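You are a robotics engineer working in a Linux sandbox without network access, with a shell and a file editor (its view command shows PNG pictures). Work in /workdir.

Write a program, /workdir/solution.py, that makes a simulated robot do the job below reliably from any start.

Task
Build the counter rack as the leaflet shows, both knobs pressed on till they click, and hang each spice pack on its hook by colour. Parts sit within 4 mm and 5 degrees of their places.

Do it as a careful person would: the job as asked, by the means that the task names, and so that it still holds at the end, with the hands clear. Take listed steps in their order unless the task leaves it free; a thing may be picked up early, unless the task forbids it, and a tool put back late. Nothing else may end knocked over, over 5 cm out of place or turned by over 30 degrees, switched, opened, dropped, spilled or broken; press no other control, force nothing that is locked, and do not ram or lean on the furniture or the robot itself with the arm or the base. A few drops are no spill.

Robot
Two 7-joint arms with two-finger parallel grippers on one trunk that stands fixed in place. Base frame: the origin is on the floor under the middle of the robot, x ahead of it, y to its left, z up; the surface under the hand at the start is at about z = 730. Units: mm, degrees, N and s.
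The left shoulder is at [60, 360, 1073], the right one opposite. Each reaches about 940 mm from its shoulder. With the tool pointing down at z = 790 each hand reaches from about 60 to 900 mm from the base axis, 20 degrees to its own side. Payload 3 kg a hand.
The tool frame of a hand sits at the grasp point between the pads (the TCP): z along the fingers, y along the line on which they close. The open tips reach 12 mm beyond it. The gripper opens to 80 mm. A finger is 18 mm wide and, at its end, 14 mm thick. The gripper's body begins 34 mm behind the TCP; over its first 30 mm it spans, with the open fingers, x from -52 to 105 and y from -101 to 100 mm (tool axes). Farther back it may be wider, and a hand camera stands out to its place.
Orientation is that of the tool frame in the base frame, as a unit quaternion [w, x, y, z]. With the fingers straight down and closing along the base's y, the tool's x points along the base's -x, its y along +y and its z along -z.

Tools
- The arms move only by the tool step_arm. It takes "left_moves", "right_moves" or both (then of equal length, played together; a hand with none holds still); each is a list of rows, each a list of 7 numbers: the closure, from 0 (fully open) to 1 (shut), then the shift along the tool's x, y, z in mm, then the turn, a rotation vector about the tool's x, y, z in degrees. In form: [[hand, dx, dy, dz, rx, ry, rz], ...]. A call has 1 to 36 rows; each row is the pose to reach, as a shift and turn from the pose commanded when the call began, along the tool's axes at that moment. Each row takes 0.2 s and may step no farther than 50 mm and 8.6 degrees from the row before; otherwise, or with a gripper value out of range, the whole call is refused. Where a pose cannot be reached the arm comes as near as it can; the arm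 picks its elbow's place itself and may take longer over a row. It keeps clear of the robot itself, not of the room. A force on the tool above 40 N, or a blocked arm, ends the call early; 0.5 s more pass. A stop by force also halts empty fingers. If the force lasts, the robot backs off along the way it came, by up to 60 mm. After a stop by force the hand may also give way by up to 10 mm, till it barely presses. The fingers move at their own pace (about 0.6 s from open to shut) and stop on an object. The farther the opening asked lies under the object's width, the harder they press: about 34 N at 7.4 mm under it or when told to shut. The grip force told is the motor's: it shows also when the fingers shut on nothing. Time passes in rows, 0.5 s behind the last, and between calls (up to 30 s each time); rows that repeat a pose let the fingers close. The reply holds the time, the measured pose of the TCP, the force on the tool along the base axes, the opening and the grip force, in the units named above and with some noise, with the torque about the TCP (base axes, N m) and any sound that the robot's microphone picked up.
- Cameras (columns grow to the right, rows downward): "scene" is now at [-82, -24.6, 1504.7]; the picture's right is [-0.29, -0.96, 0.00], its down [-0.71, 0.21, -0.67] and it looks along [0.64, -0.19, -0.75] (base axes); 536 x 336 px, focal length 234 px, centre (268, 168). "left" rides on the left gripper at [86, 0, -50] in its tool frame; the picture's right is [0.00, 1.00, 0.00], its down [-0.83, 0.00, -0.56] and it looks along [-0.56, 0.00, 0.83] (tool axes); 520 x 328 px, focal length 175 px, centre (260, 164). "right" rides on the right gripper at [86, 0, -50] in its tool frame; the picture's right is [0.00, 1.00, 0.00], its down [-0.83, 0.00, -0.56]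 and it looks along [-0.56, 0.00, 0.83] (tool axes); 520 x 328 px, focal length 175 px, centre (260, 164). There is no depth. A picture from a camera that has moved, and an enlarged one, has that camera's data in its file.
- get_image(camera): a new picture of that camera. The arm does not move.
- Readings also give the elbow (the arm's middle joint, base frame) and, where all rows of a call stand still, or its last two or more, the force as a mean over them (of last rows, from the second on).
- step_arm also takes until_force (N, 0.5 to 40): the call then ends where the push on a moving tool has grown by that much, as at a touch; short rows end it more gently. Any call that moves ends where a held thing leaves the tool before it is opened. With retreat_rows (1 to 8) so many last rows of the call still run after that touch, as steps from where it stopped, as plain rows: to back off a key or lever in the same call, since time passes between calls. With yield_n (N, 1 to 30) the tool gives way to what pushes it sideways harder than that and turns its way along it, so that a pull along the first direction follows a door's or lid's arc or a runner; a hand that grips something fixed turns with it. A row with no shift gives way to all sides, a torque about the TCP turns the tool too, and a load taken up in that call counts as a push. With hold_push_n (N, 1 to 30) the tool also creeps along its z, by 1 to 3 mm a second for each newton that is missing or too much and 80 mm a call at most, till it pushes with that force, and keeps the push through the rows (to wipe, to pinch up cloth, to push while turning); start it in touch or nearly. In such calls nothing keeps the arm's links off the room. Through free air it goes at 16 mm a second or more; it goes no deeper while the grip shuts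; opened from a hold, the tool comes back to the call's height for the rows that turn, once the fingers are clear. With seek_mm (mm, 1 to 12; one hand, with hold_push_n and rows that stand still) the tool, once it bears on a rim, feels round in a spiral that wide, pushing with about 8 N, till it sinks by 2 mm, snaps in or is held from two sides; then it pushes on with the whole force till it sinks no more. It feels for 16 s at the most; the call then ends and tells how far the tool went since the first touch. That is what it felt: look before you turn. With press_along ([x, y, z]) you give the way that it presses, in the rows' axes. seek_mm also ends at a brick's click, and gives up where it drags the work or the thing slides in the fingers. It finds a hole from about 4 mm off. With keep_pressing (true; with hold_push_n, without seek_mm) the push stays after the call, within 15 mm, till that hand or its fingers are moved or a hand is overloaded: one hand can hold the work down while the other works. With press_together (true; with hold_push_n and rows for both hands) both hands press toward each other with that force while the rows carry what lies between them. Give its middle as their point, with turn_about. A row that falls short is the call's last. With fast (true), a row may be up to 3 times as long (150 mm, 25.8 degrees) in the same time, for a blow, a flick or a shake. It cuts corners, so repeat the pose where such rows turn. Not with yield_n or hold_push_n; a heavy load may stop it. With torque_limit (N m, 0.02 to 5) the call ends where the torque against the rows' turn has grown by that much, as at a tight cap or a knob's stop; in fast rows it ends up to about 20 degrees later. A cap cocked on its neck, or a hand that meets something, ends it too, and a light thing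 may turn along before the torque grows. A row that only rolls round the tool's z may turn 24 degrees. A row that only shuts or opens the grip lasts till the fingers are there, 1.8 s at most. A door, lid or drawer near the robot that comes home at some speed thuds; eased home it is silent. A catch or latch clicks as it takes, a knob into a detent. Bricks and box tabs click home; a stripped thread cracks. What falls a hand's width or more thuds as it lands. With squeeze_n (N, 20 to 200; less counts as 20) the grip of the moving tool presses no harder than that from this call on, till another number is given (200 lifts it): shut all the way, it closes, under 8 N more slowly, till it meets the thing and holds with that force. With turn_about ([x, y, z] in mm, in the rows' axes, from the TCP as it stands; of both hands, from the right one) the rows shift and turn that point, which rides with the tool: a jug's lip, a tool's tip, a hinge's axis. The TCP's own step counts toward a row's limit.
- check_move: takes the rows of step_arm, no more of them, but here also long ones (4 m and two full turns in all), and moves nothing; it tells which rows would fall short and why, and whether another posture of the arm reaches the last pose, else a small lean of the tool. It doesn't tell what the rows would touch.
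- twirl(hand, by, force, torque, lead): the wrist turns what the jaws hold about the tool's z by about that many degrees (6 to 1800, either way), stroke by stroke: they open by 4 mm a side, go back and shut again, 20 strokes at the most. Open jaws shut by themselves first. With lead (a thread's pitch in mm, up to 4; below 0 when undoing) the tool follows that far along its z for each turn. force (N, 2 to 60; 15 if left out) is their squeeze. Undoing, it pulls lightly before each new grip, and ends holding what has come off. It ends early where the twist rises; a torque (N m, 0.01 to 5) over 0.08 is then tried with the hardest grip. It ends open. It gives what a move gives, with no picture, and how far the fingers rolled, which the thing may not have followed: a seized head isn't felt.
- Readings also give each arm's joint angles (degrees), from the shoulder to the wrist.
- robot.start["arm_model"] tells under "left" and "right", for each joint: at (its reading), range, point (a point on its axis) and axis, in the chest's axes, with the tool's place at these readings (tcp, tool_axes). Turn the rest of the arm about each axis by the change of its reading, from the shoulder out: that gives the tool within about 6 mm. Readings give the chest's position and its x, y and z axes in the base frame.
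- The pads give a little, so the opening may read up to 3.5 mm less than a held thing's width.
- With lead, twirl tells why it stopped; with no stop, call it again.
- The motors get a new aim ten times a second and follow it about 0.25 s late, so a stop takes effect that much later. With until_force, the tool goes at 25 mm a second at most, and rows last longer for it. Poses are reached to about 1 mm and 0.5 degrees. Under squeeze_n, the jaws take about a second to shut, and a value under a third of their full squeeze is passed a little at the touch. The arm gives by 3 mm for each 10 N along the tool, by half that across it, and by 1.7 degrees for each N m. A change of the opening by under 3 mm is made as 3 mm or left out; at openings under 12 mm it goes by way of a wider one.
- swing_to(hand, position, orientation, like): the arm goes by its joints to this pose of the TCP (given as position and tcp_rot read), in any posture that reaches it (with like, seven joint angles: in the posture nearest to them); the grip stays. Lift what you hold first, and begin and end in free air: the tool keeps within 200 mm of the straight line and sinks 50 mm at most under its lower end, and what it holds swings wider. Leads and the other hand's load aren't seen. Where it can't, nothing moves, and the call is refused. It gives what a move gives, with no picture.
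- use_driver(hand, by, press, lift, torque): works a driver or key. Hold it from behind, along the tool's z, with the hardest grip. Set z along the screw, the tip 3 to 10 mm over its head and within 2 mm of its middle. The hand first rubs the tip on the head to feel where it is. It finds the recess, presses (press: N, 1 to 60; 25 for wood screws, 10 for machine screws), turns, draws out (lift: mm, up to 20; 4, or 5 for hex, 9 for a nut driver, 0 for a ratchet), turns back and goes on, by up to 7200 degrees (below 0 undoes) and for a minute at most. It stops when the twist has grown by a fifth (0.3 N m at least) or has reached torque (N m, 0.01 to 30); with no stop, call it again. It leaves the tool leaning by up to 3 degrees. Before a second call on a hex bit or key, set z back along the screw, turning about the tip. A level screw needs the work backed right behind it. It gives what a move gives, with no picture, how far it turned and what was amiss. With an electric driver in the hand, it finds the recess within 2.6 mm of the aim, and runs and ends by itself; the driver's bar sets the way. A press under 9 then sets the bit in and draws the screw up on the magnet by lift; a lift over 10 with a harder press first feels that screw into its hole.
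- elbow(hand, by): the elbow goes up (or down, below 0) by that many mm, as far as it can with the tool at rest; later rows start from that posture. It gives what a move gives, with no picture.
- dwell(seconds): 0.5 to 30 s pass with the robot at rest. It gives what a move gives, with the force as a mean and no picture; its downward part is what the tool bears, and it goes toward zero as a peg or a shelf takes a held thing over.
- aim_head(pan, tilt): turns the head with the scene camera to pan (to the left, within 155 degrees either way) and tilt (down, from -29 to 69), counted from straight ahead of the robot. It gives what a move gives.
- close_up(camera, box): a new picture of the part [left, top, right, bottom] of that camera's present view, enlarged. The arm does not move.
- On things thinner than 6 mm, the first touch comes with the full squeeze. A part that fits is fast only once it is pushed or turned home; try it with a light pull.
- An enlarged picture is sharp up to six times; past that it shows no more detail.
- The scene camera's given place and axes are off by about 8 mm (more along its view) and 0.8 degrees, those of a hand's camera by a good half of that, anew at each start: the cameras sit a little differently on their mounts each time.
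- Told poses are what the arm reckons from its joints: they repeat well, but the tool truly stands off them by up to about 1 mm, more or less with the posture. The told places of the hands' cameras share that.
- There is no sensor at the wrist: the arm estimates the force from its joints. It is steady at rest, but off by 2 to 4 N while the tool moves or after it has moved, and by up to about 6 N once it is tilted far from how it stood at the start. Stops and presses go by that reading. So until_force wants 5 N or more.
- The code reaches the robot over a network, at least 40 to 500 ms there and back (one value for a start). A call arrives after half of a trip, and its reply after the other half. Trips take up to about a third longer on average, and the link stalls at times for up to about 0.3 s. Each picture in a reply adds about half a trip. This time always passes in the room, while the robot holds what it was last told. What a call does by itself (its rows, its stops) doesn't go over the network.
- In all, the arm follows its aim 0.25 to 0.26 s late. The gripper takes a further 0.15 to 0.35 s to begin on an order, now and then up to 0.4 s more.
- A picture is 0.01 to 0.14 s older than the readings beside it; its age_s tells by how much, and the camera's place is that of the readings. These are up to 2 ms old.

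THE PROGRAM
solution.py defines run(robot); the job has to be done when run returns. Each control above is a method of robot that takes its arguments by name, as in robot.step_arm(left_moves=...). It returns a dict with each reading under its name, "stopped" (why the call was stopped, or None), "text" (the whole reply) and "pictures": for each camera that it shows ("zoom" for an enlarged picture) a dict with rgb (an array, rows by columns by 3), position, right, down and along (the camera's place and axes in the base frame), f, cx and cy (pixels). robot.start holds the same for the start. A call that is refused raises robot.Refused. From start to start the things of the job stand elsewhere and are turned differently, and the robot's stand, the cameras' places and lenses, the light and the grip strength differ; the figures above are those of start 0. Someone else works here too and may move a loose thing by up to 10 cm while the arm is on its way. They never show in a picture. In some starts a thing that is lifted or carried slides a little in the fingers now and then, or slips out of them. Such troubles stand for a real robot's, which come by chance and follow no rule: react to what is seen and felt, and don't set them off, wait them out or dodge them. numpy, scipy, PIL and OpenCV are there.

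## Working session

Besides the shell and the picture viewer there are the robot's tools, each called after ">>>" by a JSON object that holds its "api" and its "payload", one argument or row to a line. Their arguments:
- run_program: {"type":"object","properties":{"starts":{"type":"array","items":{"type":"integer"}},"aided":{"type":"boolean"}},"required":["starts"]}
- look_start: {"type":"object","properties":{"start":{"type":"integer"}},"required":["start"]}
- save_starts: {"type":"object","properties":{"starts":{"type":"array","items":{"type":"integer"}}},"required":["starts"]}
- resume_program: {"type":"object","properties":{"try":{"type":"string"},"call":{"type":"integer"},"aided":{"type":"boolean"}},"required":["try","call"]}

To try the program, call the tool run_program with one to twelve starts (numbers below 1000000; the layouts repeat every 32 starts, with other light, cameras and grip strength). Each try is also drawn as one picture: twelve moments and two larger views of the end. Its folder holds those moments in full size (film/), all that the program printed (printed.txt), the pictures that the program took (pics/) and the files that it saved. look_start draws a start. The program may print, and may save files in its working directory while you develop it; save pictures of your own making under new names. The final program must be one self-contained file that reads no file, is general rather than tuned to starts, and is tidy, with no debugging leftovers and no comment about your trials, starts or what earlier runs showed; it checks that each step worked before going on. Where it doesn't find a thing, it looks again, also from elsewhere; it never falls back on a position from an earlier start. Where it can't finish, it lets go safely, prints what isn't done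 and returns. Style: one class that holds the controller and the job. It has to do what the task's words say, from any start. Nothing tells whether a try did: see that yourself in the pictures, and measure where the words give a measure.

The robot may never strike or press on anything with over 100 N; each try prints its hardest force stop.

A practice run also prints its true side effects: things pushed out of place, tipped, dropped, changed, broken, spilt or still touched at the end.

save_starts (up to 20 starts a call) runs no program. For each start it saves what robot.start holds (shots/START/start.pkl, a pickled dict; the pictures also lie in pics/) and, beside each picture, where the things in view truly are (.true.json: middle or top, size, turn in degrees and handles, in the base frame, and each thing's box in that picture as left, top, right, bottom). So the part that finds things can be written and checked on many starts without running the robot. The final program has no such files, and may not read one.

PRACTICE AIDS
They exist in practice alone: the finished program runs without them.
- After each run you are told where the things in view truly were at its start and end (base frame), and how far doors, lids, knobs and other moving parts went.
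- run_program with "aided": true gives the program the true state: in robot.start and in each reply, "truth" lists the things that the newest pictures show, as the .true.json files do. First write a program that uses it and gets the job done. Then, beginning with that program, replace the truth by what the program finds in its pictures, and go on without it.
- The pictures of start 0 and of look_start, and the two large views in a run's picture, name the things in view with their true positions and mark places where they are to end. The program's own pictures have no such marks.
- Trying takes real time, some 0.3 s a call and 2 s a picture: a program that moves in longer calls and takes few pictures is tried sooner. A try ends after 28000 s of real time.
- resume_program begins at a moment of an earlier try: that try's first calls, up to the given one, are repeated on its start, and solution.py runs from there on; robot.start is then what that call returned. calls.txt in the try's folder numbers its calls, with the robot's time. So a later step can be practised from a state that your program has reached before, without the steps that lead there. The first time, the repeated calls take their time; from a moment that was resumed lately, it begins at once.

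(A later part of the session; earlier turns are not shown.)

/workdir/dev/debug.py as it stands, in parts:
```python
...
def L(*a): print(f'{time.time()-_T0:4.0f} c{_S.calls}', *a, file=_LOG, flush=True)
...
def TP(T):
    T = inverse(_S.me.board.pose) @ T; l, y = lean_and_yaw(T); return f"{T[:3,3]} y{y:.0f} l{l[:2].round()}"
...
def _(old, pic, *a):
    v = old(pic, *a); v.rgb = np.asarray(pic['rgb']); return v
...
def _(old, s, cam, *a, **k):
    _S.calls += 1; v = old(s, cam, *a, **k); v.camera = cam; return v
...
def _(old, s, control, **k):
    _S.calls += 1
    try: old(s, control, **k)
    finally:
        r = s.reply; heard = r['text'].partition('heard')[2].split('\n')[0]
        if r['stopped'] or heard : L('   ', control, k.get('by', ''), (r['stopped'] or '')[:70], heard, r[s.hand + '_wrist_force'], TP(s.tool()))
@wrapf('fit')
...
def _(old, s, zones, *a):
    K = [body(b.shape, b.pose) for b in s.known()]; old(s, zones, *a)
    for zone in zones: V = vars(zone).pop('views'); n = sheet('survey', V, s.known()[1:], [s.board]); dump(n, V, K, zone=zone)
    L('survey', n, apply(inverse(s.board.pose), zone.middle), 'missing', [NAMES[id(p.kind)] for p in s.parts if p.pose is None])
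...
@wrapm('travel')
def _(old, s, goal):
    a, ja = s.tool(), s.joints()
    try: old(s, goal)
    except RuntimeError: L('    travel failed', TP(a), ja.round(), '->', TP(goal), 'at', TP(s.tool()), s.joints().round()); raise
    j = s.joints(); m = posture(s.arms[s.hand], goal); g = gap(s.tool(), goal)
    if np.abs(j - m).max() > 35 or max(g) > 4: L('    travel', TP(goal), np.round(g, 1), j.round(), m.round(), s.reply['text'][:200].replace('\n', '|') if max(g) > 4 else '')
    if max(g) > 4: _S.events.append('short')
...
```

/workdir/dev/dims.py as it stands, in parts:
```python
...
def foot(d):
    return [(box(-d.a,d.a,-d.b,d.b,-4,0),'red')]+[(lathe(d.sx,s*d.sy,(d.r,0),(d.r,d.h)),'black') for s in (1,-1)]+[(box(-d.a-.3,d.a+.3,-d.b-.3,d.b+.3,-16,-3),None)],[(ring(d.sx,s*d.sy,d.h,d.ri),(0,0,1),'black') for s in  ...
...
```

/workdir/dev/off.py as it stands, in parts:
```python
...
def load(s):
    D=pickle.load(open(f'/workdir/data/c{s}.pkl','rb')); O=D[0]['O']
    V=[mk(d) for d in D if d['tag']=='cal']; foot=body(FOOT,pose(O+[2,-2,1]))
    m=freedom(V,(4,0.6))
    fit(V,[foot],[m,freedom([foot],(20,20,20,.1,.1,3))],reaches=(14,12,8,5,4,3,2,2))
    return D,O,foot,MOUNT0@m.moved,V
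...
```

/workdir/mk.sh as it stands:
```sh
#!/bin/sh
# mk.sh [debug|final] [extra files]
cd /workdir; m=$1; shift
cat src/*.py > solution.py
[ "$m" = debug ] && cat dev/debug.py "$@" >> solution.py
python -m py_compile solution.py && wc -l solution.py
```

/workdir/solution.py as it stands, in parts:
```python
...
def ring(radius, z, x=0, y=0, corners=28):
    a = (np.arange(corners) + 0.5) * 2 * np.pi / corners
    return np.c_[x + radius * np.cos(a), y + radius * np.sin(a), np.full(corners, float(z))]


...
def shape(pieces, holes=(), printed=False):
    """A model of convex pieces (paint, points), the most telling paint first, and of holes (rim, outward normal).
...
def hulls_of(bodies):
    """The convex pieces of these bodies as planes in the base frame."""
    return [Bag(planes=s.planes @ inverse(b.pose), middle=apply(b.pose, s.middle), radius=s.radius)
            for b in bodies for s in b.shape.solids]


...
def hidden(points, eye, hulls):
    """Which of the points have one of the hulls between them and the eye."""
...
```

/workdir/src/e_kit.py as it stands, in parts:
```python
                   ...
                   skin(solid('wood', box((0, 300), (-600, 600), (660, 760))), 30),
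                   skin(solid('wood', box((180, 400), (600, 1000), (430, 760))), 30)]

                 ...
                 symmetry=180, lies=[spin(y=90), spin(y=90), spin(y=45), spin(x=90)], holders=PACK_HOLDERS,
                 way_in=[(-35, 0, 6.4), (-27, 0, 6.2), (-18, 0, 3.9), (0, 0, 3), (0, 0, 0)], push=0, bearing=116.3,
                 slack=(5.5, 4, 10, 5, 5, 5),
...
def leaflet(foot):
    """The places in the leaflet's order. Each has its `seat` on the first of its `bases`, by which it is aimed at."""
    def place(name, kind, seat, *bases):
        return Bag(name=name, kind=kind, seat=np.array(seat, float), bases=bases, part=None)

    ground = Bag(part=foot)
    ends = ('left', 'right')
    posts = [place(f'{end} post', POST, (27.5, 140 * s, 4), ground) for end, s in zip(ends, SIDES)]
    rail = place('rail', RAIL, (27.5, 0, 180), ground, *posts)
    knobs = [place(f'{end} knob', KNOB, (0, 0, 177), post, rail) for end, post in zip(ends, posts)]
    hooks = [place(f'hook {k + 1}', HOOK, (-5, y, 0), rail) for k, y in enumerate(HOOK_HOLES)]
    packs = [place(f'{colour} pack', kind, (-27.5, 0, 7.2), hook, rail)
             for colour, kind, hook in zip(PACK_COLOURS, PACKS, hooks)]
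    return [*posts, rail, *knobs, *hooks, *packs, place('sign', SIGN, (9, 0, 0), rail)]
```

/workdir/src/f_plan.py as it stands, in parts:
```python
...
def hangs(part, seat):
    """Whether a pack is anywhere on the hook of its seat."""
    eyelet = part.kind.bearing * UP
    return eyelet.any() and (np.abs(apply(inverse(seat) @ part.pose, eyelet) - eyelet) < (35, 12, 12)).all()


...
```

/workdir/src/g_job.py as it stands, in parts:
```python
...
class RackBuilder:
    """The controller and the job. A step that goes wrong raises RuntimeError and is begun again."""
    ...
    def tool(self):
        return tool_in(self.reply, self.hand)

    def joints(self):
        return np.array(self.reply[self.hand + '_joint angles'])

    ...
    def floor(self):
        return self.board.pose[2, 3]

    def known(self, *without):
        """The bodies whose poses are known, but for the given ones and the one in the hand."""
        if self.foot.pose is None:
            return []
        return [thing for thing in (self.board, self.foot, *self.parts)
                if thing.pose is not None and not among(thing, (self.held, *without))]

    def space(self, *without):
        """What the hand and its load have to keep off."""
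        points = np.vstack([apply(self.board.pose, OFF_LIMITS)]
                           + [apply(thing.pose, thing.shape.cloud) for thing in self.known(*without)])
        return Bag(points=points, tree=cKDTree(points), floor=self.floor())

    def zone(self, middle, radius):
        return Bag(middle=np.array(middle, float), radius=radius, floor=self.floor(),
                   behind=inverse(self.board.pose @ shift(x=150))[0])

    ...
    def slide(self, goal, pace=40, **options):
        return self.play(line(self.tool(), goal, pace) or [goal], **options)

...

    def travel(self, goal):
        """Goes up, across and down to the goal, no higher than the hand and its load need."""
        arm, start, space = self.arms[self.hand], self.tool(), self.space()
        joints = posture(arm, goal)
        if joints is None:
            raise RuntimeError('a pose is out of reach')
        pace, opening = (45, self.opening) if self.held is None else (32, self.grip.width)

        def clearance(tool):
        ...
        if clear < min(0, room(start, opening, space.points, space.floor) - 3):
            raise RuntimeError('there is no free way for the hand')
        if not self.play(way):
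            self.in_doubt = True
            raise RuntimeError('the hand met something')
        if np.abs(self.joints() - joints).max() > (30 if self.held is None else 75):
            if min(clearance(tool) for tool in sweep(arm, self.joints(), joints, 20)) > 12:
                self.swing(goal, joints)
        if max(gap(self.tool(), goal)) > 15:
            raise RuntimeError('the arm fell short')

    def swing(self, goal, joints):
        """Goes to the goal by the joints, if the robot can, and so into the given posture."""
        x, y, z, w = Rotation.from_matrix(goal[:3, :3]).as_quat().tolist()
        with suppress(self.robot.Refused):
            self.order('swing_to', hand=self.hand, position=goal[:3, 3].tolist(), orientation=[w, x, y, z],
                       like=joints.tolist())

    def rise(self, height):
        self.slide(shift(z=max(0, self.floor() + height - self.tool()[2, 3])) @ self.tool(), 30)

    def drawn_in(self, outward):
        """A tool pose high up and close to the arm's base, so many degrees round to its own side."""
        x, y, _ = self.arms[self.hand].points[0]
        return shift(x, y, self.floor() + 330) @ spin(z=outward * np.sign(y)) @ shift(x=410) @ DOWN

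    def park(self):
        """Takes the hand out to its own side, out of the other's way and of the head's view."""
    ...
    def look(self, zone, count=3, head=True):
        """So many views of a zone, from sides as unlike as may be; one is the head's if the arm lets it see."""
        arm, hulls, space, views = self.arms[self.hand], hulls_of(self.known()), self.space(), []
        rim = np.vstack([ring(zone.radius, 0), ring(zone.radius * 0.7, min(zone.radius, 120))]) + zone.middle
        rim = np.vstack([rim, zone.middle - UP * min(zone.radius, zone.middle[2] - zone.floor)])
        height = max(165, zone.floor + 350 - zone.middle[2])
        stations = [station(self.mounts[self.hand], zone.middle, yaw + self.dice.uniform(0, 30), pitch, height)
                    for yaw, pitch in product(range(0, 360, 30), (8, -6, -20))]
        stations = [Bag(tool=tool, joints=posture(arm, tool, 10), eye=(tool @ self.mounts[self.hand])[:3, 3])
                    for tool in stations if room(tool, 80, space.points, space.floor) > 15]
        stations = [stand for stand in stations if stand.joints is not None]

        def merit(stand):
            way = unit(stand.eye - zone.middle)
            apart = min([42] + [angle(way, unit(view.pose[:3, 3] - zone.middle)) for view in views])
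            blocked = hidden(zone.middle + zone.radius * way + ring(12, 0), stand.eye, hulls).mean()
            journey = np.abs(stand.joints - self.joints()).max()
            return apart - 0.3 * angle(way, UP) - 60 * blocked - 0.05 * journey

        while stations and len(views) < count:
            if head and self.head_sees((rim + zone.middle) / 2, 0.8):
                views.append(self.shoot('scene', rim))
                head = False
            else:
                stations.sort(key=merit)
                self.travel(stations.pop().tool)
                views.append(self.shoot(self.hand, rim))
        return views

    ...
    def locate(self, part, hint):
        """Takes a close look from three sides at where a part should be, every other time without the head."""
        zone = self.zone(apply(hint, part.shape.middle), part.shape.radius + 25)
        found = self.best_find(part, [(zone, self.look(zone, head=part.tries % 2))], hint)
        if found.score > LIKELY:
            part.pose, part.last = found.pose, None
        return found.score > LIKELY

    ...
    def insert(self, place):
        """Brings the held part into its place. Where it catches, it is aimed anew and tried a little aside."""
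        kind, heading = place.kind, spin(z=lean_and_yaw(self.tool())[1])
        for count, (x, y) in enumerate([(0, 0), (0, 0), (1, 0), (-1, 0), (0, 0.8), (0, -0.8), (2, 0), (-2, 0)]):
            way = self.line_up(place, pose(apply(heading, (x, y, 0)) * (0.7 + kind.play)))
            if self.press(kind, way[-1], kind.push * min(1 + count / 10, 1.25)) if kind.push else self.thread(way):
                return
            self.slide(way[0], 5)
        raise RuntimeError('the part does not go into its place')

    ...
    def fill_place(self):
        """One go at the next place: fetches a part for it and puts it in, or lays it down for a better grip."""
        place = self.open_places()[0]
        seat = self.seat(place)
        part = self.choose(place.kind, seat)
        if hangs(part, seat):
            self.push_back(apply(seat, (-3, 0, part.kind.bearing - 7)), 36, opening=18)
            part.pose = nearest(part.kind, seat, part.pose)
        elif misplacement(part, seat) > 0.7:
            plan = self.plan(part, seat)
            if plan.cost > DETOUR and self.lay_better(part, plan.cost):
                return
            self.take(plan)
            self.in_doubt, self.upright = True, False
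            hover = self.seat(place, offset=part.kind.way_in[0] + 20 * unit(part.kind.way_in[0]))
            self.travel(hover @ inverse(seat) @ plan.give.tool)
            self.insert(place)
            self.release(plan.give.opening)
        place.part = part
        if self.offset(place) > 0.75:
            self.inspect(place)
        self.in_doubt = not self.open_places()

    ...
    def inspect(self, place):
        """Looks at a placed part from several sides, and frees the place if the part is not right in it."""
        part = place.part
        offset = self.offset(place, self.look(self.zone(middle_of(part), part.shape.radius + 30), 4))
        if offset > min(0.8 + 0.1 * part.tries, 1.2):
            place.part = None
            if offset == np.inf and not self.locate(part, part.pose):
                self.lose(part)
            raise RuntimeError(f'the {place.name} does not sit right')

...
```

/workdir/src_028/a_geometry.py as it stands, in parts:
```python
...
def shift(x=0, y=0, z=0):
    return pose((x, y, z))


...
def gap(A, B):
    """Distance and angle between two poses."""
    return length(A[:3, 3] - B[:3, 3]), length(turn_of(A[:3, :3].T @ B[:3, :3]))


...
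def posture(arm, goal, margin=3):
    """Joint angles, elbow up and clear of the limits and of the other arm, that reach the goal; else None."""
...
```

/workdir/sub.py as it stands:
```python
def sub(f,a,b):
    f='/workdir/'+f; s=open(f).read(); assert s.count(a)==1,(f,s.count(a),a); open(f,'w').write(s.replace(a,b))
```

```bash
cd /workdir; grep -n -B3 "TROUBLE" runs/029_start79/log.txt | sed 's/  */ /g' | cut -c1-260 | head -48
```

```text
15- 126 c41 travel [ 44.9 181.5 284.7] y129 l[-6. -5.] [0.2 0.2] [ -7. 0. 45. 125. -10. 54. -85.] [ 38. 0. -0. 125. -10. 55. -85.] 
16- 132 c44 swing [ 2. 27. 51. 101. -29. 58. -136.] -> [ 2. 27. 51. 101. -29. 58. -136.]
17- 132 c44 travel failed [ 44.9 181.4 284.6] y129 l[-6. -5.] [ -7. 0. 45. 125. -10. 54. -85.] -> [ 77.6 359.6 284.7] y-152 l[ 4. -7.] at [ 78. 339.5 284.8] y-161 l[ 2. -7.] [ 2. 27. 51. 101. -29. 58. -136.]
18: 132 c44 TROUBLE RuntimeError('the arm fell short')
--
151- 981 c279 ===== hook 3
152- 989 c284 swing [ 44. 26. -4. 91. -3. 57. -146.] -> [ 44. 26. -4. 91. -3. 57. -146.]
153- 989 c284 travel failed [170.1 280.4 283.7] y171 l[-1. -8.] [ 42. 25. -5. 93. -4. 57. -132.] -> [ 76.8 442.4 284.7] y-113 l[ 7. -3.] at [154.7 316.1 284.2] y-173 l[ 1. -7.] [ 44. 26. -4. 91. -3. 57. -146.]
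154: 989 c284 TROUBLE RuntimeError('the arm fell short')
155- 990 c286 swing [ 44. 26. -4. 90. -3. 58. -146.] -> [ 44. 26. -4. 90. -3. 58. -146.]
156- 990 c286 ===== hook 3
157- 993 c288 travel failed [154.6 316. 287.3] y-173 l[ 1. -7.] [ 44. 26. -4. 90. -3. 58. -146.] -> [ 66.3 429.7 284.7] y-173 l[ 1. -8.] at [154.6 316. 287.2] y-173 l[ 1. -7.] [ 44. 26. -4. 90. -3. 58. -146.]
158: 993 c288 TROUBLE RuntimeError('the arm fell short')
--
171-1074 c321 offset hook 3 0.09 [ 0.6 0.4 -0.1 -0. -1.1 0.3]
172-1074 c321 ===== hook 4
173-1079 c322 travel failed [ 20. -31.3 219.9] y-180 l[0. 1.] [ 14. -12. -1. 150. 0. 43. -167.] -> [ 67.5 398.1 284.7] y175 l[-1. -8.] at [ 90.1 317.2 285. ] y177 l[-1. -6.] [ 32. 19. 14. 101. -12. 57. -126.]
174:1079 c322 TROUBLE RuntimeError('the arm fell short')
175-1082 c324 swing [ 32. 19. 14. 101. -12. 58. -126.] -> [ 41. 19. 4. 101. -8. 57. -128.]
176-1082 c324 ===== hook 4
177-1084 c326 travel failed [ 90.1 316.5 287.2] y177 l[-1. -6.] [ 41. 19. 4. 101. -8. 57. -128.] -> [ 67.8 410.2 284.7] y180 l[-0. -8.] at [ 90.1 316.5 287.1] y177 l[-1. -6.] [ 41. 19. 4. 101. -8. 57. -128.]
178:1084 c326 TROUBLE RuntimeError('the arm fell short')
179-1086 c328 swing [ 41. 19. 4. 101. -8. 57. -128.] -> [ 41. 19. 4. 101. -8. 57. -128.]
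180-1086 c328 ===== hook 4
181-1087 c329 travel failed [ 90.1 316.5 287.1] y177 l[-1. -6.] [ 41. 19. 4. 101. -8. 57. -128.] -> [ 49.1 480.8 284.7] y-152 l[ 4. -7.] at [ 90.1 316.5 287.1] y177 l[-1. -6.] [ 41. 19. 4. 101. -8. 57. -128.]
182:1087 c329 TROUBLE RuntimeError('the arm fell short')
183-1089 c331 swing [ 41. 19. 4. 101. -8. 57. -128.] -> [ 41. 19. 4. 101. -8. 57. -128.]
184-1089 c331 ===== hook 4
185-1091 c333 travel failed [ 90.1 316.5 287.1] y177 l[-1. -6.] [ 41. 19. 4. 101. -8. 57. -128.] -> [ 65.1 436.6 284.7] y-170 l[ 1. -8.] at [ 90.1 316.5 287.1] y177 l[-1. -6.] [ 41. 19. 4. 101. -8. 57. -128.]
186:1091 c333 TROUBLE RuntimeError('the arm fell short')
187-1094 c335 swing [ 41. 19. 4. 101. -8. 57. -128.] -> [ 41. 19. 4. 101. -8. 57. -128.]
188-1094 c335 ===== hook 4
189-1095 c336 travel failed [ 90.1 316.5 287.1] y177 l[-1. -6.] [ 41. 19. 4. 101. -8. 57. -128.] -> [ 65.6 434. 284.7] y-171 l[ 1. -8.] at [ 90.1 316.5 287.1] y177 l[-1. -6.] [ 41. 19. 4. 101. -8. 57. -128.]
190:1095 c336 TROUBLE RuntimeError('the arm fell short')
191-1097 c338 swing [ 41. 19. 4. 101. -8. 57. -128.] -> [ 41. 19. 4. 101. -8. 57. -128.]
192-1097 c338 ===== hook 4
193-1100 c340 travel failed [ 90.1 316.5 287.1] y177 l[-1. -6.] [ 41. 19. 4. 101. -8. 57. -128.] -> [ 50.6 478. 284.7] y-153 l[ 4. -7.] at [ 90.1 316.5 287.1] y177 l[-1. -6.] [ 41. 19. 4. 101. -8. 57. -128.]
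194:1100 c340 TROUBLE RuntimeError('the arm fell short')
195-1102 c342 swing [ 41. 19. 4. 101. -8. 57. -128.] -> [ 41. 19. 4. 101. -8. 57. -128.]
196-1102 c342 ===== hook 4
197-1103 c343 travel failed [ 90.1 316.5 287.1] y177 l[-1. -6.] [ 41. 19. 4. 101. -8. 57. -128.] -> [ 66.5 428.5 284.7] y-173 l[ 1. -8.] at [ 90.1 316.5 287.1] y177 l[-1. -6.] [ 41. 19. 4. 101. -8. 57. -128.]
198:1103 c343 TROUBLE RuntimeError('the arm fell short')
199-1105 c345 swing [ 41. 19. 4. 101. -8. 57. -128.] -> [ 41. 19. 4. 101. -8. 57. -128.]
200-1105 c345 ===== hook 4
201-1108 c347 travel failed [ 90.1 316.5 287.1] y177 l[-1. -6.] [ 41. 19. 4. 101. -8. 57. -128.] -> [ 66.9 391.1 284.7] y172 l[-1. -8.] at [ 90.1 316.5 287.1] y177 l[-1. -6.] [ 41. 19. 4. 101. -8. 57. -128.]
202:1108 c347 TROUBLE RuntimeError('the arm fell short')
203-1110 c349 swing [ 41. 19. 4. 101. -8. 57. -128.] -> [ 41. 19. 4. 101. -8. 57. -128.]
204-1110 c349 ===== hook 4
```

```bash
cd /workdir; sed -n 88,160p src/a_geometry.py
```

```text
    return length(A[:3, 3] - B[:3, 3]), length(turn_of(A[:3, :3].T @ B[:3, :3]))


UP = np.array([0.0, 0.0, 1.0])
DOWN = spin(y=180)


def lean_and_yaw(tool):
    """A tool's attitude as a lean from straight down after a turn about the vertical."""
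    lean = swing(-UP, tool[:3, 2])
    return lean, bearing(turn(-lean) @ -tool[:3, 0])


# ---------------------------------------------------------------- arms

def arm_from(start, hand):
    model = start['arm_model'][hand]
    chest = pose(start['chest position'], np.array(start['chest axes']).T)
    limits = np.array(model['range'], float)
    return Bag(at=np.array(model['at']), low=limits[:, 0], high=limits[:, 1],
               points=apply(chest, model['point']), axes=unit(np.array(model['axis']) @ chest[:3, :3].T),
               tool=tool_in(start, hand), side=np.sign(model['axis'][0][2]))


def tool_in(reply, hand):
    w, x, y, z = reply[hand + '_tcp_rot']
    return pose(reply[hand + '_position'], Rotation.from_quat([x, y, z, w]).as_matrix())


def chain(arm, joints):
    """The tool's pose, and a point and the axis of each joint, at these joint angles."""
    R, t, points, axes = np.eye(3), np.zeros(3), [], []
    for point, axis, change in zip(arm.points, arm.axes, joints - arm.at):
        points.append(R @ point + t)
        axes.append(R @ axis)
        R = R @ turn(axis * change)
        t = points[-1] - R @ point
    return pose(t, R) @ arm.tool, np.array(points), np.array(axes)


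def solve(arm, goal, joints, margin=0):
    """Joint angles near the given ones, and by a margin inside their ranges, that reach the goal; else None."""
    joints, low, high = np.array(joints, float), arm.low + margin, arm.high - margin
    ease, middle = np.array([1, 1, 0.35, 1, 1, 1, 1]), (low[6] + high[6]) / 2
    for _ in range(25):
        tool, points, axes = chain(arm, joints)
        error = np.r_[(goal[:3, 3] - tool[:3, 3]) / 300, np.radians(turn_of(goal[:3, :3] @ tool[:3, :3].T))]
        if length(error) < 0.003:
            joints[6] = middle + wrap(joints[6] - middle)
            return joints if low[6] < joints[6] < high[6] and joints[3] > 38 else None
        J = np.r_[np.cross(axes, tool[:3, 3] - points).T / 300, axes.T] * ease
        step = np.degrees(ease * (J.T @ np.linalg.solve(J @ J.T + 1e-3 * np.eye(6), error)))
        joints += step / max(1, np.abs(step).max() / 30)
        joints[:6] = np.clip(joints, low, high)[:6]
    return None


def posture(arm, goal, margin=3):
    """Joint angles, elbow up and clear of the limits and of the other arm, that reach the goal; else None."""
    wrist = apply(goal, [0, 0, -200])
    if length(wrist[:2] - arm.points[0, :2] * (1, -1)) < 320:
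        return None
    heading = bearing(wrist - arm.points[0])
    roll = heading - lean_and_yaw(goal)[1]
    return solve(arm, goal, [arm.side * heading, 5, 0, 125, 0, 55, arm.side * roll], margin)


def unwound(arm, joints):
    """The usual posture for the tool pose that these joint angles give; the arm drifts off it as it works."""
    usual = posture(arm, chain(arm, joints)[0], margin=-17)
    return joints if usual is None else np.r_[usual[:6], joints[6] + wrap(usual[6] - joints[6])]
```

```bash
cd /workdir; head -8 runs/029_start79/calls.txt | cut -c1-420; python - <<'EOF'
import pickle,numpy as np,sys
sys.path.insert(0,'dev')
st=pickle.load(open(sorted(__import__('glob').glob('runs/029_start79/state_*.pkl'))[0],'rb'))
for h,a in st['arms'].items(): print(h,a.tool[:3,3].round(),a.at)
EOF
```

```text
1 1.0 s step_arm
2 3.3 s swing_to
3 4.1 s step_arm
4 5.4 s swing_to
5 5.5 s close_up
6 5.7 s close_up
7 9.0 s step_arm
8 10.7 s swing_to
right [ 490. -411. 1002.] [ -7.59 -14.46   0.77 145.57   0.33  48.84  -6.92]
left [ 650.  160. 1088.] [14.07 12.41  5.1  99.92 -1.15 67.76 19.54]
```

View /workdir/runs/029_start79/film.png

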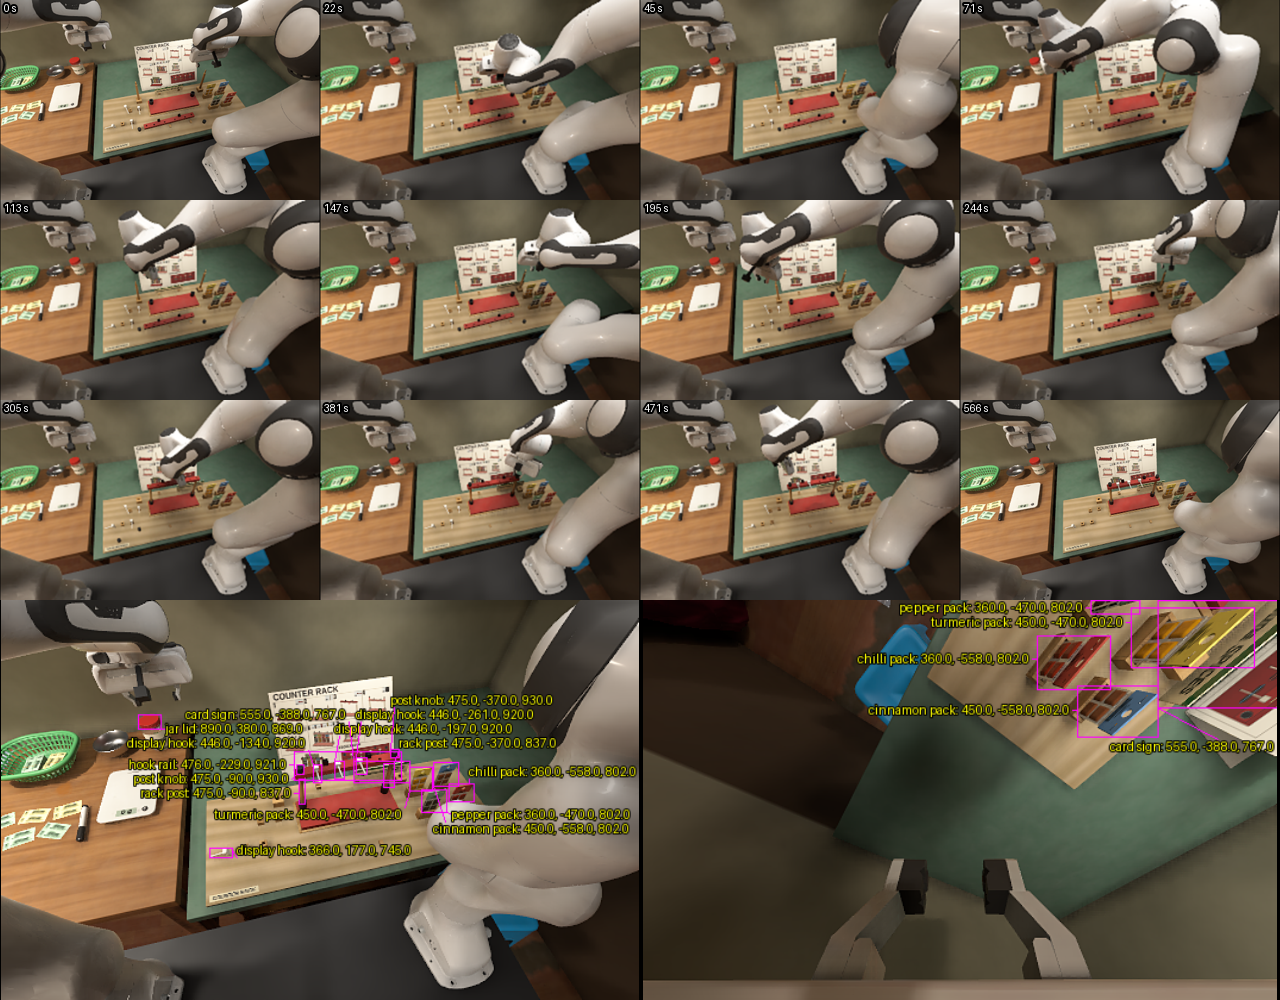

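```bash
cd /workdir; cat > dev/x_park.py <<'EOF'

def run(robot):
    _S.me = s = RackBuilder(robot)
    for s.hand in s.arms:
        s.park(); print(s.hand, s.reply['stopped'], s.tool()[:3, 3], s.joints())
    print(s.reply['text'][:1500])
    s.park(); print(s.hand, s.reply['stopped'], s.tool()[:3, 3], s.joints())
EOF
./mk.sh debug dev/x_park.py
```

```text
2005 solution.py
```

>>> {"api": "run_program", "payload": {
  "starts": [79]
}}

```text
start 79: the program ran to its end; ended at 7 s after 6 calls; force stops 0; side effects: none; picture: runs/030_start79/film.png
truly, at the start (base frame, mm): rack post middle [520.0, -15.0, 833.0], turned -90.0 degrees; rack post middle [520.0, -445.0, 833.0], turned -90.0 degrees; hook rail middle [329.0, -171.0, 757.0], turned -87.0 degrees; display hook middle [431.0, -5.0, 756.0], turned -90.0 degrees; pepper pack middle [360.0, -470.0, 802.0], turned -90.0 degrees; display hook middle [346.0, 50.0, 756.0], turned -90.0 degrees; turmeric pack middle [450.0, -470.0, 802.0], turned -90.0 degrees; display hook middle [467.0, 71.0, 745.0], turned -75.0 degrees; chilli pack middle [360.0, -558.0, 802.0], turned -90.0 degrees; display hook middle [366.0, 177.0, 745.0], turned 173.0 degrees; cinnamon pack middle [450.0, -558.0, 802.0], turned -90.0 degrees; card sign middle [555.0, -230.0, 767.0], turned -90.0 degrees; post knob middle [313.0, 13.0, 750.0], turned 42.0 degrees; post knob middle [274.0, -371.0, 750.0], turned -96.0 degrees; rack foot middle [448.0, -230.0, 763.0], turned -90.0 degrees; counter rack leaflet middle [711.0, -257.0, 863.0], turned -89.0 degrees
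truly, at the end (base frame, mm): rack post middle [520.0, -15.0, 833.0], turned -90.0 degrees; rack post middle [520.0, -445.0, 833.0], turned -90.0 degrees; hook rail middle [329.0, -171.0, 757.0], turned -87.0 degrees; display hook middle [431.0, -5.0, 756.0], turned -90.0 degrees; pepper pack middle [360.0, -470.0, 802.0], turned -90.0 degrees; display hook middle [346.0, 50.0, 756.0], turned -90.0 degrees; turmeric pack middle [450.0, -470.0, 802.0], turned -90.0 degrees; display hook middle [467.0, 71.0, 745.0], turned -75.0 degrees; chilli pack middle [360.0, -558.0, 802.0], turned -90.0 degrees; display hook middle [366.0, 177.0, 745.0], turned 173.0 degrees; cinnamon pack middle [450.0, -558.0, 802.0], turned -90.0 degrees; card sign middle [555.0, -230.0, 767.0], turned -90.0 degrees; post knob middle [313.0, 13.0, 750.0], turned 42.0 degrees; post knob middle [274.0, -371.0, 750.0], turned -96.0 degrees; jar lid middle [890.0, 380.0, 869.0], turned -90.0 degrees; kitchen scale tare button middle [564.0, 395.0, 779.0], slid to -0.0 (shut 0.0, open 2.0)
truly, parts that move: kitchen scale tare button slides from 0 (shut) to 2 (open) mm: -0 at the start, -0 to -0 on the way, -0 at the end
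right None [ 294.7 -695.7 1069.8] [-54.9 -23.9  -0.1 143.6   0.   60.3  -0.1]
left stopped (left hand): the arm was blocked; the commanded pose is now the measured one [ 648.8  237.7 1089.3] [ 10.1   8.5   2.  104.9  -1.2  66.7  17.1]
time_s: 5.3
left_position: [648.8, 237.7, 1089.3]
left_tcp_rot: [0.001, -0.04, 0.999, 0.007]
left_wrist_force: [0.5, -1.0, -0.8]
left_wrist_torque: [0.24, 0.19, 0.03]
left_grip_width: 79.9
left_grip_force: 0.2
left_joint angles: [10.1, 8.5, 2.0, 104.9, -1.2, 66.7, 17.1]
left_elbow: [186.0, 335.1, 1373.0]
right_position: [294.3, -696.6, 1069.7]
right_tcp_rot: [0.0, 0.461, 0.887, 0.001]
right_wrist_force: [1.4, 0.9, 1.2]
right_wrist_torque: [0.0, 0.18, 0.07]
right_grip_width: 79.9
right_grip_force: 0.1
right_joint angles: [-54.9, -24.0, -0.3, 143.6, -0.1, 60.4, -0.2]
right_elbow: [29.0, -316.8, 1394.9]
the left wrist leant on something, up to 16 N
chest position: [0.3, -0.3, 1073.1]
chest axes: [[1.0, 0.0002, -0.0002], [-0.0002, 1.0, 0.0005], [0.0002, -0.0005, 1.0]]
head pan, tilt: [-14.0, 52.5]
stops so far: 1
stopped (left hand): the arm was blocked; the commanded pose is now the measured one
left stopped (left hand): the arm was blocked (hand on something outside); the commanded pose is now the measured one [ 646.7  239.  1088.5] [ 10.    8.3   2.  105.2  -1.4  66.8  16.8]
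```

```bash
cd /workdir; python - <<'EOF'
import pickle,numpy as np,glob
seen=set()
for d in sorted(glob.glob('runs/02[2-9]_start*')):
    f=glob.glob(d+'/state_*.pkl'); n=int(d.split('start')[1])
    if not f or n in seen: continue
    seen.add(n); st=pickle.load(open(f[0],'rb'))
    print(n,n%32,*[(a.tool[:3,3]-st['board'][:3,3]).round().astype(int).tolist() for h,a in st['arms'].items()],st['board'][:2,3].round().astype(int).tolist(),end=' | ')
EOF
echo; grep -l "leant\|blocked" runs/02[4-9]*/log.txt
```

```text
1 1 [-166, -163, 338] [-114, 317, 273] [598, -280] | 11 11 [-105, -110, 340] [-143, 296, 332] [547, -230] | 15 15 [155, -118, 271] [-39, 275, 307] [448, -230] | 2 2 [-153, -174, 250] [-113, 309, 349] [598, -330] | 4 4 [-85, -181, 321] [-118, 349, 253] [598, -280] | 8 8 [-218, -15, 292] [-113, 341, 322] [598, -330] | 10 10 [-165, -95, 307] [19, 376, 248] [648, -330] | 12 12 [-454, -358, 281] [-110, 350, 354] [698, -380] | 13 13 [-121, -54, 330] [-103, 393, 310] [646, -281] | 16 16 [-21, -46, 316] [-17, 346, 258] [498, -280] | 18 18 [-71, -97, 249] [-140, 276, 307] [548, -231] | 19 19 [-99, -96, 351] [30, 370, 254] [598, -329] | 43 11 [-94, -100, 335] [-141, 291, 345] [548, -230] | 0 0 [-96, -62, 354] [79, 437, 302] [547, -280] | 3 3 [-51, -155, 320] [6, 285, 255] [548, -281] | 5 5 [-33, -49, 265] [-117, 351, 277] [597, -280] | 6 6 [-176, -77, 345] [-119, 362, 248] [648, -280] | 14 14 [-106, -70, 310] [31, 323, 335] [548, -280] | 17 17 [-209, -27, 346] [-114, 366, 271] [598, -330] | 42 10 [-126, -85, 315] [-169, 401, 266] [648, -331] | 47 15 [75, -156, 279] [-38, 265, 310] [447, -230] | 7 7 [-27, -200, 253] [45, 305, 337] [497, -281] | 9 9 [-51, -64, 295] [-64, 318, 280] [548, -280] | 65 1 [-111, -114, 247] [-116, 330, 279] [598, -280] | 66 2 [-347, -404, 338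] [-114, 382, 253] [598, -330] | 68 4 [-308, -431, 298] [40, 419, 324] [597, -280] | 72 8 [-168, -97, 329] [50, 334, 355] [597, -329] | 73 9 [-110, -66, 272] [88, 317, 309] [548, -280] | 76 12 [-169, -48, 278] [-104, 384, 344] [698, -380] | 78 14 [-104, -163, 274] [85, 295, 323] [548, -280] | 81 17 [-164, -136, 323] [65, 324, 264] [598, -331] | 36 4 [-168, -21, 335] [-114, 319, 273] [597, -280] | 45 13 [-93, -57, 258] [-164, 327, 294] [647, -280] | 46 14 [22, -120, 261] [-66, 341, 295] [548, -280] | 51 19 [-242, -83, 347] [-114, 370, 254] [598, -330] | 79 15 [42, -182, 262] [202, 390, 347] [448, -230] | 
runs/029_start79/log.txt
```

```bash
cd /workdir; cat > /tmp/e2.py <<'EOF'
from sub import sub
sub('src/g_job.py', '''        if self.foot.pose is None:
            self.rise(310)
            self.swing(self.drawn_in(55), posture(self.arms[self.hand], self.drawn_in(55)))
        elif gap(self.tool(), self.drawn_in(55))[0] > 100:
            for outward in (55,) if self.hand == self.main else (-40, 55):
                self.travel(self.drawn_in(outward))
''', '''        aside = self.drawn_in(55)
        if self.foot.pose is None:
            self.rise(310)
            self.slide(shift(x=min(0, 470 - self.tool()[0, 3])) @ self.tool())
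            self.swing(aside, posture(self.arms[self.hand], aside))
        elif gap(self.tool(), aside)[0] > 100:
            for stop in [aside] if self.hand == self.main else [self.drawn_in(-40), aside]:
                self.travel(stop)
        if gap(self.tool(), aside)[0] > 100:
            raise RuntimeError('the arm did not get out of the way')
''')
sub('src/g_job.py', "    def travel(self, goal):", "    def travel(self, goal, within=15):")
sub('src/g_job.py', '''        if max(gap(self.tool(), goal)) > 15:''', '''        if max(gap(self.tool(), goal)) > within:''')
sub('src/g_job.py', "self.travel(stations.pop().tool)", "self.travel(stations.pop().tool, within=np.inf)")
sub('src/e_kit.py', "(600, 1000), (430, 760)", "(560, 1000), (420, 760)")
sub('src/e_kit.py', "(-27.5, 0, 7.2), hook, rail", "(-24.5, 0, 7.2), hook, rail")
sub('src/e_kit.py', "[(-35, 0, 6.4), (-27, 0, 6.2), (-18, 0, 3.9),", "[(-38, 0, 6.4), (-30, 0, 6.2), (-21, 0, 3.9),")
sub('src/g_job.py', "(-3, 0, part.kind.bearing - 7)), 36,", "(-4, 0, part.kind.bearing - 7)), 38,")
sub('src/f_plan.py', "< (35, 12, 12)", "< (38, 12, 12)")
sub('dev/debug.py', '''def _(old, s, goal):
    a, ja = s.tool(), s.joints()
    try: old(s, goal)''', '''def _(old, s, goal, **k):
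    a, ja = s.tool(), s.joints()
    try: old(s, goal, **k)''')
sub('dev/debug.py', "        if r['stopped'] or heard :", "        if 'leant' in r['text']: _S.events.append('LEANT'); L('LEANT', r['text'][r['text'].index('leant') - 20:][:70], TP(s.tool()))\n        if r['stopped'] or heard :")
EOF
PYTHONPATH=. python /tmp/e2.py; grep -n "miss\|press\|hand \[" runs/029_start78/log.txt | grep -B4 -A8 "press False" | sed 's/  */ /g' | cut -c1-200; echo; n=$(grep -n "red pack does not" runs/029_start45/log.txt | head -1 | cut -d: -f1); sed -n "$((n-8)),+62p" runs/029_start45/log.txt | grep -v "swing\|knob\|measure" | sed 's/  */ /g' | cut -c1-150
```

```text
135: 898 c227 press True 26.0 from [ 0.4 -0.3 13.6] to [ 1.8 1.9 -1.5] [-1.2, -1.0, 20.6]
146: 979 c248 measure d038 0.88 [88, 88, 88] 2 hand [ 0.4 0.1 0.6 -0.1 -1.1 0. ] base [-0.1 -0.7 -0.3 0.2 0.4 -0.6]
147: 990 c252 measure d039 0.85 [85, 85, 44] 2 hand [ 0.9 0.1 0. 0.2 -4.8 -0.1] base [ 0.6 -0.4 -0.2 0.2 0.4 -0.1]
148: 997 c255 measure d040 0.90 [89, 90, 88] 2 hand [ 0.5 -0.1 -0.1 -0.2 -2.1 0.7] base [ 0.5 -0.6 -0.1 0.2 0.6 -0.1]
149:1020 c258 press False 26.0 from [ 0.2 0.3 13.9] to [ 1.9 0. -0.2] [-0.4, 0.1, 23.3]
150:1030 c261 measure d041 0.89 [89, 86, 46] 2 hand [-0.4 -0.1 -0.1 0.2 1.7 -0. ] base [-1. -1.3 0.2 0.3 -0.1 -0.3]
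151:1048 c267 measure d042 0.90 [87, 89, 90] 2 hand [ 0.6 -0. -0.1 -0.5 -3.4 0. ] base [ 0.6 -0.7 -0. 0.2 0.5 -0. ]
152:1058 c271 measure d043 0.94 [90, 90, 94] 2 hand [-1.4 -0.3 0.4 -1.3 5.5 0.3] base [ 1.1 -0.4 0.3 0.1 0.5 0. ]
153:1066 c274 measure d044 0.91 [91, 91, 91] 2 hand [ 1.1 0.1 -0.2 0.2 -4.2 0. ] base [-0.4 0.5 0.1 0.1 0.3 -0.1]
154:1087 c277 press False 28.6 from [-0.2 0. 13.9] to [ 2.8 1. -0.3] [-0.8, -1.6, 24.1]
155:1097 c280 measure d045 0.85 [85, 84, 57] 2 hand [-0.5 -0. 0.1 -0.4 2.4 -0.1] base [-1.5 -1.1 0.1 0.4 0. -0.4]
156:1108 c283 measure d046 0.88 [88, 88, 86] 2 hand [-0.8 -0.1 0.1 -0.6 2.8 1.4] base [-0.2 0.5 -0.7 0. 0.5 -0. ]
158:1129 c286 press True 31.2 from [ 0.1 -0.3 14.4] to [ 2.7 -0.1 -0.5] [-1.4, -0.1, 27.0]
167:1199 c306 measure d050 0.87 [87, 85, 87] 2 hand [ 0.6 0. -0.9 0.1 -0.8 -0. ] base [-0.3 0. -0.6 -0.3 -0. -0. ]
168:1213 c312 measure d051 0.90 [90, 88, 62] 2 hand [0.1 0.1 0. 0.1 0. 0.2] base [-0.2 -0.1 -0.3 -0.1 -0.1 0.2]
170:1231 c317 press True 6.0 from [-0.5 0.6 17. ] to [ 0.9 -0.2 0.1] [-0.1, 0.2, 0.8]
180:1285 c337 measure d055 0.86 [70, 74, 86] 2 hand [-0.1 0.6 2.3 4.6 -4.2 -1.1] base [ 0.3 -0.3 -0.1 -0.1 -0. 0.2]
181:1298 c343 measure d056 0.87 [87, 86, 87] 2 hand [-0.7 0.3 -0. 0.4 1.8 0.4] base [ 0. 0.1 -0.1 -0.1 -0.1 0.2]

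1583 c494 offset yellow pack 0.41 [ 1.2 -1.2 -1.7 -0.5 -0.2 -1.8]
1583 c494 offset red pack 1.87 [ 2.4 -7. -4.6 1.3 1.6 -1.7]
1607 c501 offset red pack inf [ 0. 0. -0. 0. 0. 0.]
1627 c507 search chilli 0.45 [ 52.5 -61.5 21.4][177.4 9.2 3.1]
1627 c507 locate d092 chilli
1627 c507 TROUBLE RuntimeError('the red pack does not sit right')
1630 c509 ===== review
1668 c520 offset hook 3 0.55 [-1.1 0.7 -1.7 5.4 -6.3 -0.1]
1668 c520 offset green pack 0.62 [-0.3 -2.1 -3.4 -0.4 -1.3 -0.7]
1668 c520 offset yellow pack 0.37 [ 1.5 -0.8 -0.9 -0.3 -1.8 -0.4]
1669 c520 offset blue pack 0.28 [ 1.4 0.2 -0.9 0.2 -1.1 -0.4]
1669 c520 offset sign 0.75 [-1.9 -0.3 -0.9 -0. -3.7 -0.1]
1669 c520 ===== red pack
1694 c527 search chilli 0.49 [-18.9 -32.7 63.7][-0.9 -0.6 -0.4]
1694 c527 locate d100 chilli
1724 c534 offset red pack 1.23 [ 6.4 -0.3 -4. 0.1 -0.1 -0.2]
1745 c542 offset red pack 1.14 [ 5.7 -1.6 -2.6 0. -0.8 0.9]
1745 c542 TROUBLE RuntimeError('the red pack does not sit right')
1748 c544 ===== red pack
1759 c549 locate d103 chilli
1759 c549 lose chilli [ 2.8 -33.6 67.8][ 0.9 -0.8 0. ]
1759 c549 TROUBLE RuntimeError('the part is not where it was seen')
1763 c551 ===== red pack
1774 c556 survey d104 [ 1.9 -33.7 20. ] missing ['chilli']
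1808 c571 survey d107 [-45. 290. 20.] missing ['chilli']
1820 c576 search chilli 0.26 [-299.5 111.6 9.8][-174.9 31.5 69.6]
1820 c576 survey d108 [-160. 200. 20.] missing ['chilli']
1831 c581 survey d109 [ 50. 200. 20.] missing ['chilli']
1843 c586 survey d110 [-160. 400. 20.] missing ['chilli']
1856 c591 search chilli 0.22 [-48.3 495.9 34.1][-98.5 18.2 4.5]
1856 c591 survey d111 [ 50. 400. 20.] missing ['chilli']
1868 c596 survey d112 [-160. 0. 20.] missing ['chilli']
1881 c601 survey d113 [50. 0. 20.] missing ['chilli']
1894 c606 survey d114 [-160. -200. 20.] missing ['chilli']
1906 c611 search chilli 0.26 [ 85.3 -91. 38.5][ 61.6 3.6 -54.9]
1906 c611 survey d115 [ 50. -200. 20.] missing ['chilli']
1918 c616 survey d116 [-160. -400. 20.] missing ['chilli']
1932 c621 survey d117 [ 50. -400. 20.] missing ['chilli']
1932 c621 TROUBLE RuntimeError('the part is not to be found')
1935 c623 ===== red pack
1967 c638 search chilli 0.42 [-76.6 497.8 30.5][-89.3 27.9 87.5]
```

```bash
cd /workdir; cat > /tmp/e3.py <<'EOF'
from sub import sub
sub('src/g_job.py', '''    def zone(self, middle, radius):
        return Bag(middle=np.array(middle, float), radius=radius, floor=self.floor(),
''', '''    def zone(self, middle, radius, part=None):
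        return Bag(middle=np.array(middle, float), radius=radius, part=part, floor=self.floor(),
''')
sub('src/g_job.py', "hulls_of(self.known()), self.space(), []", "hulls_of(self.known(zone.part)), self.space(), []")
sub('src/g_job.py', '''            blocked = hidden(zone.middle + zone.radius * way + ring(12, 0), stand.eye, hulls).mean()
''', '''            wanted = zone.middle if zone.part else zone.middle + zone.radius * way
            blocked = hidden(wanted + ring(12, 0), stand.eye, hulls).mean()
''')
sub('src/g_job.py', "part.shape.radius + 25)", "part.shape.radius + 25, part)")
sub('src/g_job.py', "part.shape.radius + 30), 4))", "part.shape.radius + 30, part), 4))")
sub('src/g_job.py', "(-4, 0, part.kind.bearing - 7)", "(-5, 0, part.kind.bearing - 7)")
sub('src/g_job.py', "min(1 + count / 10, 1.25)", "min(1 + count / 10, 1.35)")
EOF
PYTHONPATH=. python /tmp/e3.py; grep -n "def among" -A3 src/*.py; sed -i 's/dump(n, V, K, zone=zone)/dump(n, V, K, zone=zone)/' dev/debug.py; ./mk.sh debug; python -c "import solution"; grep -c "within=np.inf" solution.py
```

```text
src/c_edges.py:3:def among(item, items):
src/c_edges.py-4-    return any(item is other for other in items)
src/c_edges.py-5-
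src/c_edges.py-6-
2004 solution.py
1
```

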